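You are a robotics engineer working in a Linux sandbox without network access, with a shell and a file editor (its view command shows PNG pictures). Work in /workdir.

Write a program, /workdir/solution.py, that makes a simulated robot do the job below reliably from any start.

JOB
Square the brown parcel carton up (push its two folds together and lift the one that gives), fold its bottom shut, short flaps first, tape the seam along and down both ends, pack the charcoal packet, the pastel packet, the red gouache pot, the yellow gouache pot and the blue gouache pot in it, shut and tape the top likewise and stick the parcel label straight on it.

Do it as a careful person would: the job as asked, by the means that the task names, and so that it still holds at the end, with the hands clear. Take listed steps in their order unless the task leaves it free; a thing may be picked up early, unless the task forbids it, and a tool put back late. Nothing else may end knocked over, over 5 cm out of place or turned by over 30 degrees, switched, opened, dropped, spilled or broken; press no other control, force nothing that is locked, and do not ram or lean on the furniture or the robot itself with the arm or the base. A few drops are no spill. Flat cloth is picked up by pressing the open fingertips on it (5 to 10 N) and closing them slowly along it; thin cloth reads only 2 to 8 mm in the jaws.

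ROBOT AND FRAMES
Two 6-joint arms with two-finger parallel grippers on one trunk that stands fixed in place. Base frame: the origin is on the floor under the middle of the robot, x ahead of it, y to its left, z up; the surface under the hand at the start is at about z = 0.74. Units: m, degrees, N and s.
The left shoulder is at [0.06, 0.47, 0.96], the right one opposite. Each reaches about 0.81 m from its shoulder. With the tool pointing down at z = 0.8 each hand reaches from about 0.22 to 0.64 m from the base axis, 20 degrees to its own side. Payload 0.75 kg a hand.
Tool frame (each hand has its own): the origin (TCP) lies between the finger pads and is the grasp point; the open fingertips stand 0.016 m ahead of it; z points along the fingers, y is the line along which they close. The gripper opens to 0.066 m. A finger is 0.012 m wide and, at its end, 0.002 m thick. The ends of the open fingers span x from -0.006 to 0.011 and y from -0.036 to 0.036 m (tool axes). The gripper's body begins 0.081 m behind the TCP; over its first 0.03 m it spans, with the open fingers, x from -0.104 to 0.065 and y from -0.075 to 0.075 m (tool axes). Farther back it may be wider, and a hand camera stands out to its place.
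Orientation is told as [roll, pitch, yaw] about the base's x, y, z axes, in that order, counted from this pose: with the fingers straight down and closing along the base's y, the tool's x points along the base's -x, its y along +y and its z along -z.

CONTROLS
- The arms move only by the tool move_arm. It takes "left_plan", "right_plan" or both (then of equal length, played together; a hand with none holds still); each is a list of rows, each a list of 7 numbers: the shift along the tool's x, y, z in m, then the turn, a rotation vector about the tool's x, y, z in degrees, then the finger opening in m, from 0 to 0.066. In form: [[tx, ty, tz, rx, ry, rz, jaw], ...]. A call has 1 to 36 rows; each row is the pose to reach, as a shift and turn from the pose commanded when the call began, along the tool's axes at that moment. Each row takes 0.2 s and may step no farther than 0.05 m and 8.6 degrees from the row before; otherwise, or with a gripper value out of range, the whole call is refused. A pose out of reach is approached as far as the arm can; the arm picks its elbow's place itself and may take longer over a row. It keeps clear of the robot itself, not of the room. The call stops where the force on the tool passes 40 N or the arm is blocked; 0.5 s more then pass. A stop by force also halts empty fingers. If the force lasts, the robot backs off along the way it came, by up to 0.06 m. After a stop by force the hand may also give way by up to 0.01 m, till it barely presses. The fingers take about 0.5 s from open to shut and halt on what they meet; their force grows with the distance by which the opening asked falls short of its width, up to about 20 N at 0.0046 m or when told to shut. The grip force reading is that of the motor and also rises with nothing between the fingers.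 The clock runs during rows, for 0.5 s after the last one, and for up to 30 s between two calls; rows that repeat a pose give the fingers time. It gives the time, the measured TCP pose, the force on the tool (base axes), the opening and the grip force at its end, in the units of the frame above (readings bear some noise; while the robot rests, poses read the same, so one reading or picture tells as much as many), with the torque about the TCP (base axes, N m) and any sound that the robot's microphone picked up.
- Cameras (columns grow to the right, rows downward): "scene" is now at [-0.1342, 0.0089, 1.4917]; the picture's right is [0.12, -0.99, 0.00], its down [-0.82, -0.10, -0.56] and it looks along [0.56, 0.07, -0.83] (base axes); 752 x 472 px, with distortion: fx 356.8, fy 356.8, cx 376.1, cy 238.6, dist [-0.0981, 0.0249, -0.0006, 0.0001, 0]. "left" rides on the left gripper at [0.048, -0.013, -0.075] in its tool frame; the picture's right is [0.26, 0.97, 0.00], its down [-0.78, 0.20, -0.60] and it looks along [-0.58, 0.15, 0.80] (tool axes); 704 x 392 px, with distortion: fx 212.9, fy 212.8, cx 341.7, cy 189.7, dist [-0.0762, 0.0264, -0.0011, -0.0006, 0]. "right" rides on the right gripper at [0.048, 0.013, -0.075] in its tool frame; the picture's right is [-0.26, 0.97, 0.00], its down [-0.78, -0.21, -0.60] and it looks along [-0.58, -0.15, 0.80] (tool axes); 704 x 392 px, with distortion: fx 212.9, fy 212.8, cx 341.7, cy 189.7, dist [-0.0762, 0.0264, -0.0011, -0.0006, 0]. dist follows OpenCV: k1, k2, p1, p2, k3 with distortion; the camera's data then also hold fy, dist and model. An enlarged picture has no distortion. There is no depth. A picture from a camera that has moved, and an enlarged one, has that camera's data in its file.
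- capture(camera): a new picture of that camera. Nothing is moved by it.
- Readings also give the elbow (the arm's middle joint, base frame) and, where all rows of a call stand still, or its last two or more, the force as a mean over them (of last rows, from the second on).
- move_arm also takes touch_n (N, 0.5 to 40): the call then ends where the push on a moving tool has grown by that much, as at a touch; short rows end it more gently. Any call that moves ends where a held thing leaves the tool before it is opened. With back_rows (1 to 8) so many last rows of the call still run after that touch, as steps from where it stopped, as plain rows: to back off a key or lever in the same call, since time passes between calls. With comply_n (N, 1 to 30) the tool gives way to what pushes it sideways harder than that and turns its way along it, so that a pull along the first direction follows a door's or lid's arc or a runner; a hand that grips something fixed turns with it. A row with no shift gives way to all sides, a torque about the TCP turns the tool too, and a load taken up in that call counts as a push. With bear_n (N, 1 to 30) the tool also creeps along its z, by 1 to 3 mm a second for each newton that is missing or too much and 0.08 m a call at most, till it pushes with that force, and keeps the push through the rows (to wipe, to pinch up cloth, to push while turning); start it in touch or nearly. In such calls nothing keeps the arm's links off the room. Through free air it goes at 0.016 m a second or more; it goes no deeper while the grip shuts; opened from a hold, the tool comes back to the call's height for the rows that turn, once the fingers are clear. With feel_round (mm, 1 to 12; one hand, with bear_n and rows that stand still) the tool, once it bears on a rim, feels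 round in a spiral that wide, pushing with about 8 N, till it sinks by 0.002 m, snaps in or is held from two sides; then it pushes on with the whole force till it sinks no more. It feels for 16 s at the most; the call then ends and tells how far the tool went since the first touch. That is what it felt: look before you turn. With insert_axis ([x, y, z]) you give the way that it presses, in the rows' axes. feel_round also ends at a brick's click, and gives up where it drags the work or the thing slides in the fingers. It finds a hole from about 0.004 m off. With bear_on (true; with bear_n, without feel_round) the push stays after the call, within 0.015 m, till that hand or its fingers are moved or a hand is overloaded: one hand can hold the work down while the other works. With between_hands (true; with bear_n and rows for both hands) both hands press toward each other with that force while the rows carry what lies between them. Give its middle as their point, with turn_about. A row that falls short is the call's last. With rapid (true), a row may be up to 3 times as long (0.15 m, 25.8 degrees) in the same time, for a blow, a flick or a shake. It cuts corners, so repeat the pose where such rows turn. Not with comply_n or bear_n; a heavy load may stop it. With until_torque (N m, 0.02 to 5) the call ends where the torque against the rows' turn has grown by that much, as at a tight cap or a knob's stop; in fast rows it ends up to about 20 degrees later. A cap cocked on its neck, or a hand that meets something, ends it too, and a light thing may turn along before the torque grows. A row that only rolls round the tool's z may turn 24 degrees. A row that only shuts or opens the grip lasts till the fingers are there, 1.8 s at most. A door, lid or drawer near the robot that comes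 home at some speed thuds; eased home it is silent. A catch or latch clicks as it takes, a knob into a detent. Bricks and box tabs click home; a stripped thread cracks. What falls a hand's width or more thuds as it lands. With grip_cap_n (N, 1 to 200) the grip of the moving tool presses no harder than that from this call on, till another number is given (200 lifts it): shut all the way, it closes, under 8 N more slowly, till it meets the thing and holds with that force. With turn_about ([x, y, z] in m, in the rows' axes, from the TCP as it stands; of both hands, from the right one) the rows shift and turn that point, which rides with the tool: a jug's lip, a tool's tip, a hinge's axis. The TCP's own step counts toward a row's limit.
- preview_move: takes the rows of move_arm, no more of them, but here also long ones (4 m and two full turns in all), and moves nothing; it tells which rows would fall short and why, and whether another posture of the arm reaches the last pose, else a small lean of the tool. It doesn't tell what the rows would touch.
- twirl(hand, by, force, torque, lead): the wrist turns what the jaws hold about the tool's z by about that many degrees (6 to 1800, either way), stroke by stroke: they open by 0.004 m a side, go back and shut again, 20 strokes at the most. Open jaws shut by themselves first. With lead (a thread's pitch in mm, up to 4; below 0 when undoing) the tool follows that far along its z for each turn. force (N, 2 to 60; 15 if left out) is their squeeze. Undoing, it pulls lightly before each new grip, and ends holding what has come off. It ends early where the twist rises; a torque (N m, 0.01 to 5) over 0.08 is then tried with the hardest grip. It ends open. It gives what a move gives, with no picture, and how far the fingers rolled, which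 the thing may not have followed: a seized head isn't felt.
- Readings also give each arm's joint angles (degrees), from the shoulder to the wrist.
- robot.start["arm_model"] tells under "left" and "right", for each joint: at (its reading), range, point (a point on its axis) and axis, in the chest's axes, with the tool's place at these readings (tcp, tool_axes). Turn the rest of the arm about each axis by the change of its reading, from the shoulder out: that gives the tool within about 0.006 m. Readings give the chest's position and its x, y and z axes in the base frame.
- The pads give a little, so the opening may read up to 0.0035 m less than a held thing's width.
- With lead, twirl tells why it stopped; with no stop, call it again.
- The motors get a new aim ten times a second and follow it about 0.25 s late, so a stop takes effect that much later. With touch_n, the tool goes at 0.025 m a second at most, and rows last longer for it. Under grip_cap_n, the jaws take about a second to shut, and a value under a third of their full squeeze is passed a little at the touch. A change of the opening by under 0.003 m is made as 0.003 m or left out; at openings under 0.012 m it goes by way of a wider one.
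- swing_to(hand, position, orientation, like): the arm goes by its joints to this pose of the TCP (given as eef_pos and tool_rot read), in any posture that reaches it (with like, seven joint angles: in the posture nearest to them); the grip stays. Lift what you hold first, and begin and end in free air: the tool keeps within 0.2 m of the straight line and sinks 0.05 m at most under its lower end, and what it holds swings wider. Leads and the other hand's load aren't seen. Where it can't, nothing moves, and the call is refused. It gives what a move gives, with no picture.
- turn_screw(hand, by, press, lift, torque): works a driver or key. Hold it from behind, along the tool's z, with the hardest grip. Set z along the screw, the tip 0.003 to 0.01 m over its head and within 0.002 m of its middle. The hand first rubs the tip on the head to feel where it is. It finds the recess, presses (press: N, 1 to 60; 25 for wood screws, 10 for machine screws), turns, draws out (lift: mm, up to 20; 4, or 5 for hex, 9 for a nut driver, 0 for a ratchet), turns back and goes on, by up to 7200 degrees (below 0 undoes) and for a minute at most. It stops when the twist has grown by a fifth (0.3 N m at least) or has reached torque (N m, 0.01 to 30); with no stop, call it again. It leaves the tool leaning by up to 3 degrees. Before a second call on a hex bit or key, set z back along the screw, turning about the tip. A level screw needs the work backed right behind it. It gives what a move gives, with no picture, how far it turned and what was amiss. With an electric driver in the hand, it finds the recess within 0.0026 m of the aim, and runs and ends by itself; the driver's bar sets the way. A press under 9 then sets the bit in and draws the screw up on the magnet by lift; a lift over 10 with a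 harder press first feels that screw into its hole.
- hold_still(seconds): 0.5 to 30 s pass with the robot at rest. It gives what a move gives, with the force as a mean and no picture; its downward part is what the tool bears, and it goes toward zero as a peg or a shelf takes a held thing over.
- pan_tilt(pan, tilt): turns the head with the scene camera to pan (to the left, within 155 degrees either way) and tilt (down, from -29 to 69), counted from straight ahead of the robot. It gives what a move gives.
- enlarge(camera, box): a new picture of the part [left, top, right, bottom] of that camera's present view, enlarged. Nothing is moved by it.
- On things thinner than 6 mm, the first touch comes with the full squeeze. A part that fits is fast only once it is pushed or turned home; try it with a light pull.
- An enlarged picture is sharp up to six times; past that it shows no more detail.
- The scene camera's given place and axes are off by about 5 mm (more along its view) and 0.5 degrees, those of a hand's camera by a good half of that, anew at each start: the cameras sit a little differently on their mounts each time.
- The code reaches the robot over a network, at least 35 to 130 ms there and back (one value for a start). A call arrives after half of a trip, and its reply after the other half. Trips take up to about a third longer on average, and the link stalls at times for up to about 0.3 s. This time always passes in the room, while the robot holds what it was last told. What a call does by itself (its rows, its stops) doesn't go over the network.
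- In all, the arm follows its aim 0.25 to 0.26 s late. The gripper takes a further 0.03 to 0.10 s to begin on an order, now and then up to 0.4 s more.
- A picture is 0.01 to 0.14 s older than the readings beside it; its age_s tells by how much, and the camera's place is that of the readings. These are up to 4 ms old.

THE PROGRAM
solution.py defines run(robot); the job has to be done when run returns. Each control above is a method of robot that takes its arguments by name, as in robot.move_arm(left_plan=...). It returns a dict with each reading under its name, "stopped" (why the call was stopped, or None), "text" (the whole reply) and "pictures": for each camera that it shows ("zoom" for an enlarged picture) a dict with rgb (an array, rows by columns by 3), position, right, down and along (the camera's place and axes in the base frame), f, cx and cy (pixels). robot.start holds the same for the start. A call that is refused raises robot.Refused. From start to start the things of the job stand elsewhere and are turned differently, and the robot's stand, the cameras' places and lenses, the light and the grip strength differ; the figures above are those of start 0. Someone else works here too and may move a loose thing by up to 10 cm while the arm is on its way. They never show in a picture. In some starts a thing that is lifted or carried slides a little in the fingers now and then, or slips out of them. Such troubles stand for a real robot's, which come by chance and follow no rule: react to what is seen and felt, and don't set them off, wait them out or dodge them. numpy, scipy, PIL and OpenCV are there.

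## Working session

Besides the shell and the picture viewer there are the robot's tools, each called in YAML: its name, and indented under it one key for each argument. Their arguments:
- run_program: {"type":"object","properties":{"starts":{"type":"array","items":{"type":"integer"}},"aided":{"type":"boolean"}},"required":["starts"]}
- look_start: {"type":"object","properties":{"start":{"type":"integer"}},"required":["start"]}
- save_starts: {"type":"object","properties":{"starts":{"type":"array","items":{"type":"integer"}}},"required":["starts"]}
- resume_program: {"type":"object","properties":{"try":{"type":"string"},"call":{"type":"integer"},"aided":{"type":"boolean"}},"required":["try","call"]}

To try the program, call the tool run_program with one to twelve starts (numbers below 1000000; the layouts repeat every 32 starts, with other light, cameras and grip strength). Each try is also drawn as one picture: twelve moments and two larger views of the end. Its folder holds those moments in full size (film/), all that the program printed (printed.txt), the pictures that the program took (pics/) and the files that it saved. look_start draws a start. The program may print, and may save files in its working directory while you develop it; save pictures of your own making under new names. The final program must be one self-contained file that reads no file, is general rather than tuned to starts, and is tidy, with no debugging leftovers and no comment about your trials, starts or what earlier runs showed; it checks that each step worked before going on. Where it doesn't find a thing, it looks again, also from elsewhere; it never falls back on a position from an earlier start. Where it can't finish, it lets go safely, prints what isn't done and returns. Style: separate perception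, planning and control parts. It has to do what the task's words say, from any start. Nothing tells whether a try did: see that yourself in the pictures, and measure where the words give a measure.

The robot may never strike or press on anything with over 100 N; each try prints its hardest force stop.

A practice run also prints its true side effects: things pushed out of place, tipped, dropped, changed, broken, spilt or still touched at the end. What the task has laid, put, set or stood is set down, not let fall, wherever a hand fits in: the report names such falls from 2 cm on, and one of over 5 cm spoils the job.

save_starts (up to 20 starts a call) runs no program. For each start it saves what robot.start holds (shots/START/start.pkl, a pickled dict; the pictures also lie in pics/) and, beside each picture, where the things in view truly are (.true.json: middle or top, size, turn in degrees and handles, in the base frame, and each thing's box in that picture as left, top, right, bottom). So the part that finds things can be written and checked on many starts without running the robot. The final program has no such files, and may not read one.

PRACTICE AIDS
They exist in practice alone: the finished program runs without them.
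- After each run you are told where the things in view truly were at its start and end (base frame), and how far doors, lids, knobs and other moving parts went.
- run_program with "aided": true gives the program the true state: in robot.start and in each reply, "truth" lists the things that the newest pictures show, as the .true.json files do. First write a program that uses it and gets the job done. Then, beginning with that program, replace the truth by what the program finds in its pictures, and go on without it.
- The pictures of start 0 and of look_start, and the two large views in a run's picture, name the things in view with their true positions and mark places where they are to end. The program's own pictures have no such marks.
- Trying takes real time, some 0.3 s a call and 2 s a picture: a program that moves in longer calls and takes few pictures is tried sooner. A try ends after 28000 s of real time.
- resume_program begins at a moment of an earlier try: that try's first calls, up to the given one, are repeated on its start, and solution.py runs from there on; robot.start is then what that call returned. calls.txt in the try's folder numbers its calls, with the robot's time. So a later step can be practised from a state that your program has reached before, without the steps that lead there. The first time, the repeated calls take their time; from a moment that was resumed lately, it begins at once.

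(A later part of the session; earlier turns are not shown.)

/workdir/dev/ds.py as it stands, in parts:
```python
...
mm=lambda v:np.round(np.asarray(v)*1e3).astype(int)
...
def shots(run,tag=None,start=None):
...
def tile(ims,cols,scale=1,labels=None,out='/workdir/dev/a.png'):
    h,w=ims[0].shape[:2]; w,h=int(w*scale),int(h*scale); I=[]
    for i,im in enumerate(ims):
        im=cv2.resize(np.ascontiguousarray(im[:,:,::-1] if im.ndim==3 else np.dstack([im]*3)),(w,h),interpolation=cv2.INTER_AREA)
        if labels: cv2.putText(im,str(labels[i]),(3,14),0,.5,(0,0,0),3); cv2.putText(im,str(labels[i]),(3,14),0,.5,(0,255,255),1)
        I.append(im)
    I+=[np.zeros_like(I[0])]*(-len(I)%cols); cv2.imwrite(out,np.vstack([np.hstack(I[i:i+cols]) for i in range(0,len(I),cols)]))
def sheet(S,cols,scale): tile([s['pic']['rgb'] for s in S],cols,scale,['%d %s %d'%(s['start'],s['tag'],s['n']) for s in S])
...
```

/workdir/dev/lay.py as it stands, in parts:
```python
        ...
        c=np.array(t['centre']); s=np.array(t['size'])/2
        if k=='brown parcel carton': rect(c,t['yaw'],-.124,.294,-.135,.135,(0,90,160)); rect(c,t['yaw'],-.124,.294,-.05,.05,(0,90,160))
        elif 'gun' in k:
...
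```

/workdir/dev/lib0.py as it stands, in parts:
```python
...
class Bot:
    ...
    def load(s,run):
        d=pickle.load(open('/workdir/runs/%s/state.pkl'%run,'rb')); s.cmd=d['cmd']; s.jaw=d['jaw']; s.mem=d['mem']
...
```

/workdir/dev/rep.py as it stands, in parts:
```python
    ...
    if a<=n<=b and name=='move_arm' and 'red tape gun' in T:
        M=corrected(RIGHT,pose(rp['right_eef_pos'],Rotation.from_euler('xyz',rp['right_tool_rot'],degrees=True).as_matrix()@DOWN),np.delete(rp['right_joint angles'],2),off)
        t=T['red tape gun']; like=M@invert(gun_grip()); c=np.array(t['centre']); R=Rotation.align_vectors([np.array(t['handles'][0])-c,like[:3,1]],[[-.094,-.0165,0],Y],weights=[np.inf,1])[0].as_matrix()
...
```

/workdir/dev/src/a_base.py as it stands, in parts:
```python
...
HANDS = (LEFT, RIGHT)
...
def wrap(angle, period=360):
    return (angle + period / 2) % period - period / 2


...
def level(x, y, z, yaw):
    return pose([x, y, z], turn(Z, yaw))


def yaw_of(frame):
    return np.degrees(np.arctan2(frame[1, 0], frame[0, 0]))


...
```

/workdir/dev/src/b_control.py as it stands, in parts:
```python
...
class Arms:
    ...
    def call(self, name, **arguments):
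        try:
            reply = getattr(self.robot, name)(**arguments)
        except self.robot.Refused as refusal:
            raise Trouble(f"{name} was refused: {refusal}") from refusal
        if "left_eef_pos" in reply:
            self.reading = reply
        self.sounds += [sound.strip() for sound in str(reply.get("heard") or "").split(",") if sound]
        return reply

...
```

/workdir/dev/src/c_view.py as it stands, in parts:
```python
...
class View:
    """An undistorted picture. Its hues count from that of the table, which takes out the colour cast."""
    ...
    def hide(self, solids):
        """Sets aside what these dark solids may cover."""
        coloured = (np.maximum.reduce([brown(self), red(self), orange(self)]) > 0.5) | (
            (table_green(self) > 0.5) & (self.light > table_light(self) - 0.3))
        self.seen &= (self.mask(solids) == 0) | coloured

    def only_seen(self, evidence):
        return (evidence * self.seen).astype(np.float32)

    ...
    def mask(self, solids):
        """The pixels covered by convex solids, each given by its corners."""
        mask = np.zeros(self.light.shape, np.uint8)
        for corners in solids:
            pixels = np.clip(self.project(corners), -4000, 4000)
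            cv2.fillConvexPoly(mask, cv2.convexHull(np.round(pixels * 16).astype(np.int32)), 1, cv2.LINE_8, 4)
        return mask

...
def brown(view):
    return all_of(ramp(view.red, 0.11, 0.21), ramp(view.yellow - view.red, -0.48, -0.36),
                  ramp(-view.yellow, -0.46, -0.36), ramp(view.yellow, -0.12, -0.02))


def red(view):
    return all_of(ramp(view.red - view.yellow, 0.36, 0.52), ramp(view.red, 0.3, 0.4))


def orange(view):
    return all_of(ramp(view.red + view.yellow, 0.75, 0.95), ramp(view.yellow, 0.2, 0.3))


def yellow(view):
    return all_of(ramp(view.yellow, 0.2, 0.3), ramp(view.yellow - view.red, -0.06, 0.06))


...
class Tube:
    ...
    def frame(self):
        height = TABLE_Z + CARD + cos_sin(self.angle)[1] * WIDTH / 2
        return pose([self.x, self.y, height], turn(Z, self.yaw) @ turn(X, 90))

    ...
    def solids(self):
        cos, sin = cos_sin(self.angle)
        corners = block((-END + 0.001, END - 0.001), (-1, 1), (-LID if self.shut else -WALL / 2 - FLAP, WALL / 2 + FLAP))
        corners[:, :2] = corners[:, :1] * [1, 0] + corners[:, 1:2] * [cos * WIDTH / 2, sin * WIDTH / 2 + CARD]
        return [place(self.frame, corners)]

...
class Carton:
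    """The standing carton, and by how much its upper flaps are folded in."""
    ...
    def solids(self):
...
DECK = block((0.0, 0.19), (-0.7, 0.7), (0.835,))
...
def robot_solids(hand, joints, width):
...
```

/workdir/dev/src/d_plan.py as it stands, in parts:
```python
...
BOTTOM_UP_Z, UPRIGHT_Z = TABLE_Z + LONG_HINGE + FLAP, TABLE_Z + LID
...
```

```bash
cd /workdir/dev && cat >> ds.py <<'E'
def vw(s):
    v=View(s['pic'],s['mount'],s['hue']); v.hide([DECK]+[c for h in HANDS for c in robot_solids(h,s['q'][h],s['width'][h])]); return v
def grey8(e): return np.clip(128+127*e,0,255).astype(np.uint8)
E
python3 - <<'E'
from ds import *
ims=[]
for st,n in((3,137),(4,135),(10,617)):
    s=min(shots(65,'carton',st),key=lambda s:abs(s['n']-n)); v=vw(s)
    ims+=[s['pic']['rgb'],np.dstack([grey8(v.only_seen(brown(v)))]*3),np.dstack([grey8(orange(v))]*3)]; print(s['n'])
tile(ims,3,.55)
E
sed -n '/== s14/,$p' ../runs/065_start10/out.txt | cut -c1-130 | head -30
```

```text
138
136
617
== s14 @591 t=1298.6
   seen Carton [378 -69] -37 [90. 90.] 1.0 0.96 | true in [376 -72 748] y-37.0
   seen Carton [379 -68] -37 [90. 90.] 0.94 0.96 | true [375 -72 792] y-36
598 carry 0 gap -9 give 9 hold z -7 rest 20 wallz 792 F 20 1
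599 carry 4 gap -8 give 8 hold z -3 rest 18 wallz 792 F 0 -2
   seen Carton [349  21] -104 [90. 90.] 1.0 0.95 | true in [347  17 748] y-105.0
== s15 @616 t=1352.7
   seen Carton [349  21] -105 [90. 90.] 1.0 0.96 | true in [347  17 748] y-105.0
[627] peeled r p[ 424 -439  970] e[ 0  2 -1] w0
     [ 444 -421  929] y-71.0 t55 z[883 974]
   seen Carton [349  21] -105 [90. 90.] 1.0 0.96 | true [347  19 792] y-105
[631] hover r p[400   0 974] e[-1  2  3] w0
     [395  27 934] y-15.0 t55 z[889 979]
   label [3 5] [1.2] 0.88 0.91 0.16
[634] hover r p[397  -1 954] e[1 1 0] w0
     [391  27 913] y-14.0 t55 z[868 959]
   label [2 4] [1.5] 0.89 0.92 0.17
[637] laid r p[387 -40 879] e[0 0 1] w0
     [384   4 864] y-14.0 t16 z[845 884]
[643] off r p[374 -89 954] e[-1 -1 -4] w12
     [383  -3 847] y-14.0 t6 z[844 850]
== s16 @644 t=1412.2
   seen Carton [349  21] -105 [90. 90.] 1.0 0.83 | true [347  18 792] y-105
   label [-5  5] [1.8] 1.0 0.99 0.0
[390   5 846] y75 [384   1 846] y77 [383  -3 845] y-14.0 t0 z[844 845]
   seen Carton [349  21] -105 [90. 90.] 0.95 0.82 | true in [347  16 748] y-105.0
[655] rub l p[397  53 865] e[ 1 -1  6] w0 | r p[276 -58 862] e[1 4 8] w40
[659] rub l p[399  54 864] e[ 2 -1  5] w28 | r p[276 -58 862] e[1 4 8] w40
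[663] rub l p[397  55 863] e[0 0 4] w58 | r p[276 -58 862] e[1 4 8] w40
   label [91 34] [-18.3] 1.0 1.0 0.99
```

View /workdir/dev/a.png

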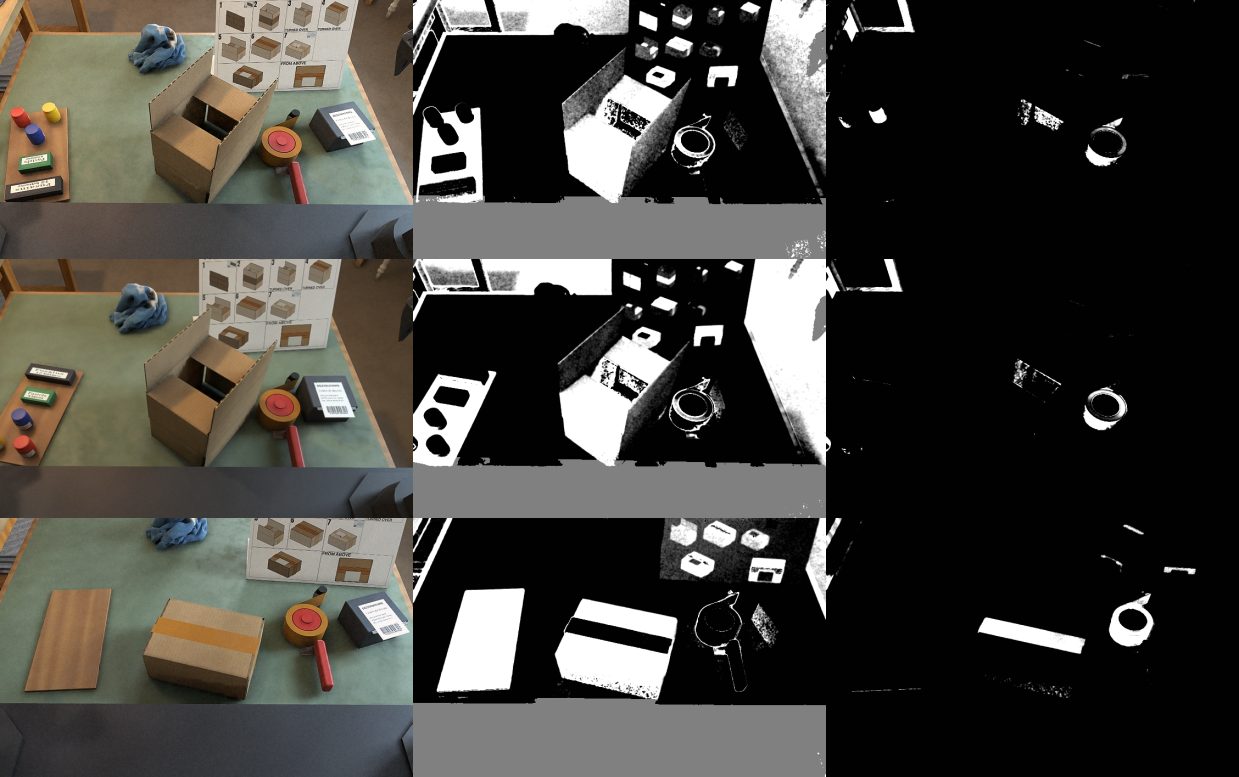

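```bash
cd /workdir/dev && cat > truecarton.py <<'E'
from ds import *
def truecarton(s):
    """true Carton (standing only) from the truth of a shot"""
    T=s['truth']; N=s['now']; t=N.get('carton inside')
    if not t or t.get('tilt',0)%180>3: return None
    z=t['top'][2]; up=z>.9
    if not(up or z<.76): return None
    yaw=-65+wrap(t['yaw']+65,180); k='bottom' if up else 'top'
    def a(n):
        e=N.get('carton %s %s flap'%(n,k)); return None if e is None else e['now']
    sh=[a('left'),a('right')]; lo=[a('front'),a('back')] if up else [a('back'),a('front')]
    if all(x is None for x in sh+lo): return None
    fill=lambda p:[p[0] if p[0] is not None else p[1] if p[1] is not None else None,p[1] if p[1] is not None else p[0]]
    sh,lo=fill(sh),fill(lo)
    if lo[0] is None: return None
    if sh[0] is None: sh=[90,90]
    return Carton(level(*t['top'][:2],BOTTOM_UP_Z if up else UPRIGHT_Z,yaw),tuple(sh),tuple(lo))
def cases(runs=(59,61,65),every=1):
    out=[]
    for r in runs:
        seen=set()
        for s in shots(r,'carton'):
            c=truecarton(s)
            if c is None: continue
            key=(s['start'],round(c.frame[2,3],2),round(yaw_of(c.frame)/15),round(c.long[0]/30),round(c.short[0]/45))
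            if key in seen: continue
            seen.add(key); out.append((s,c))
    return out[::every]
E
python3 - <<'E'
from truecarton import *
C=cases(); print(len(C)); pickle.dump([({**s,'truth':None},vars(c)) for s,c in C],open('/tmp/cases.pkl','wb'))
H=[np.zeros((120,120)) for _ in range(2)]
for s,c in C:
    v=vw(s); m=v.mask(c.solids()); ins=cv2.erode(m,np.ones((11,11),np.uint8))>0; ring=(cv2.dilate(m,np.ones((61,61),np.uint8))>cv2.dilate(m,np.ones((13,13),np.uint8)))
    for h,k in zip(H,(ins,ring)):
        k=k&v.seen; h+=np.histogram2d(v.yellow[k],v.red[k],120,[[-.45,.75],[-.3,.9]])[0]
im=np.dstack([np.clip(np.log1p(H[0]/20)/7,0,1),np.clip(np.log1p(H[1]/20)/7,0,1),np.zeros((120,120))])*255
im=cv2.resize(im.astype(np.uint8),(720,720),interpolation=cv2.INTER_NEAREST)
class V: pass
v=V(); v.yellow,v.red=np.meshgrid(np.linspace(-.45,.75,720),np.linspace(-.3,.9,720),indexing='ij')
cs,_=cv2.findContours((brown(v)>0).astype(np.uint8),cv2.RETR_LIST,cv2.CHAIN_APPROX_NONE); cv2.drawContours(im,cs,-1,(255,255,255),1)
for x in np.arange(-.2,.8,.1): cv2.putText(im,'%.1f'%x,(int((x+.3)*600)-8,12),0,.35,(255,255,255)); cv2.putText(im,'%.1f'%x,(2,int((x+.45)*600)+3),0,.35,(255,255,255))
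cv2.imwrite('a.png',im[:,:,::-1])
L=pickle.load(open('/workdir/runs/065_start10/log.pkl','rb'))
for n,name,kw,r,w in L[-16:]:
    t={t['name']:t for t in r.get('truth',[])}.get('brown parcel carton'); print(n,name,r.get('t'),t and (mm(t['centre']),t['yaw']),'left_eef_pos' in r and (mm(r['left_eef_pos']),mm(r['right_eef_pos'])))
E
```

```text
97
653 move_arm 1433.9 (array([431,  -6, 792]), -105.0) (array([ 387,  378, 1107]), array([268, -61, 858]))
654 move_arm 1437.1 (array([431,  -6, 792]), -105.0) (array([400,  51, 910]), array([268, -61, 858]))
655 move_arm 1439.3 (array([431,  -6, 792]), -105.0) (array([402,  51, 872]), array([268, -61, 858]))
656 move_arm 1443.8 (array([432, -19, 792]), -108.0) (array([375, -44, 907]), array([268, -61, 858]))
657 move_arm 1445.4 (array([432, -19, 792]), -108.0) (array([376, -46, 913]), array([268, -61, 858]))
658 move_arm 1446.6 (array([432, -19, 792]), -108.0) (array([401,  52, 908]), array([268, -61, 858]))
659 move_arm 1448.8 (array([432, -19, 792]), -108.0) (array([403,  52, 871]), array([268, -61, 858]))
660 move_arm 1453.2 (array([ 405, -105,  792]), -120.0) (array([376, -45, 907]), array([268, -61, 858]))
661 move_arm 1454.9 (array([ 405, -105,  792]), -120.0) (array([375, -45, 908]), array([268, -61, 858]))
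662 move_arm 1456.1 (array([ 405, -105,  792]), -120.0) (array([400,  51, 908]), array([268, -61, 858]))
663 move_arm 1458.3 (array([ 405, -105,  792]), -120.0) (array([401,  53, 869]), array([268, -61, 858]))
664 move_arm 1462.7 (array([ 383, -174,  792]), -129.0) (array([376, -45, 908]), array([268, -61, 858]))
665 move_arm 1464.1 (array([ 383, -174,  792]), -129.0) (array([376, -46, 912]), array([270, -64, 938]))
666 move_arm 1468.0 (array([ 383, -174,  792]), -129.0) (array([ 406,  385, 1112]), array([271, -63, 940]))
667 move_arm 1472.5 (array([ 383, -174,  792]), -129.0) (array([ 405,  387, 1111]), array([ 488, -418, 1208]))
668 enlarge None (array([ 383, -174,  792]), -129.0) False
```

View /workdir/dev/a.png

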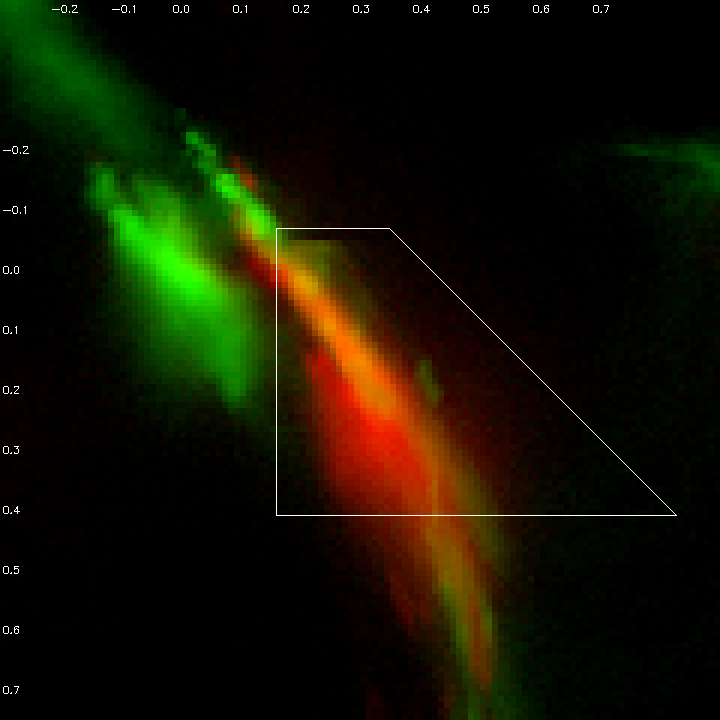

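```bash
cd /workdir && grep -E '!!|heard|STOP|==|^\[.*flat|^red tape' runs/065_start5/out.txt | cut -c1-135 | sed -n '4,32p'; cd dev; python3 - <<'E'
from ds import *
S=shots(65,'spot',5); S9=shots(65,None,9)
a=[s for s in S if s['n']>640][:3]; b=[s for s in S9 if s['n']>176][:3]
sheet(a+b,3,.55)
E
```

```text
== s3 @139 t=284.4
== s4 @155 t=339.6
[389] flat r p[ 292 -309  760] e[ 1 -3  1] w17
red tape gun [ 378 -289  787] y2.0 t7
  !! TROUBLE 403 the tape has not taken all along
[458] flat r p[ 325 -321  765] e[5 1 6] w22
red tape gun [ 379 -296  769] y7.0 t0
== s5 @472 t=910.2
== s6 @502 t=981.7
== s7 @517 t=1039.6
== s8 @527 t=1072.8
== s9 @547 t=1114.2
== s10 @568 t=1155.2
== s11 @587 t=1190.8
== s12 @603 t=1224.7
== s13 @620 t=1260.7
  [661] STOP stopped in row 8 (right hand): the force on the tool passed its limit 
  [664] STOP stopped in row 1 (right hand): the force on the tool passed its limit 
  !! TROUBLE 665 the gun's handle is not in the jaws
  [690] STOP stopped in row 8 (right hand): the force on the tool passed its limit 
  [693] STOP stopped in row 1 (right hand): the force on the tool passed its limit 
  !! TROUBLE 694 the gun's handle is not in the jaws
  [719] STOP stopped in row 8 (right hand): the force on the tool passed its limit 
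  [722] STOP stopped in row 1 (right hand): the force on the tool passed its limit 
  !! TROUBLE 723 the gun's handle is not in the jaws
  [747] STOP stopped in row 8 (right hand): the force on the tool passed its limit 
  [749] STOP stopped in row 2 (right hand): the force on the tool passed its limit 
  [751] STOP stopped in row 2 (right hand): the force on the tool passed its limit 
  !! TROUBLE 752 something is in the way of the hands
```

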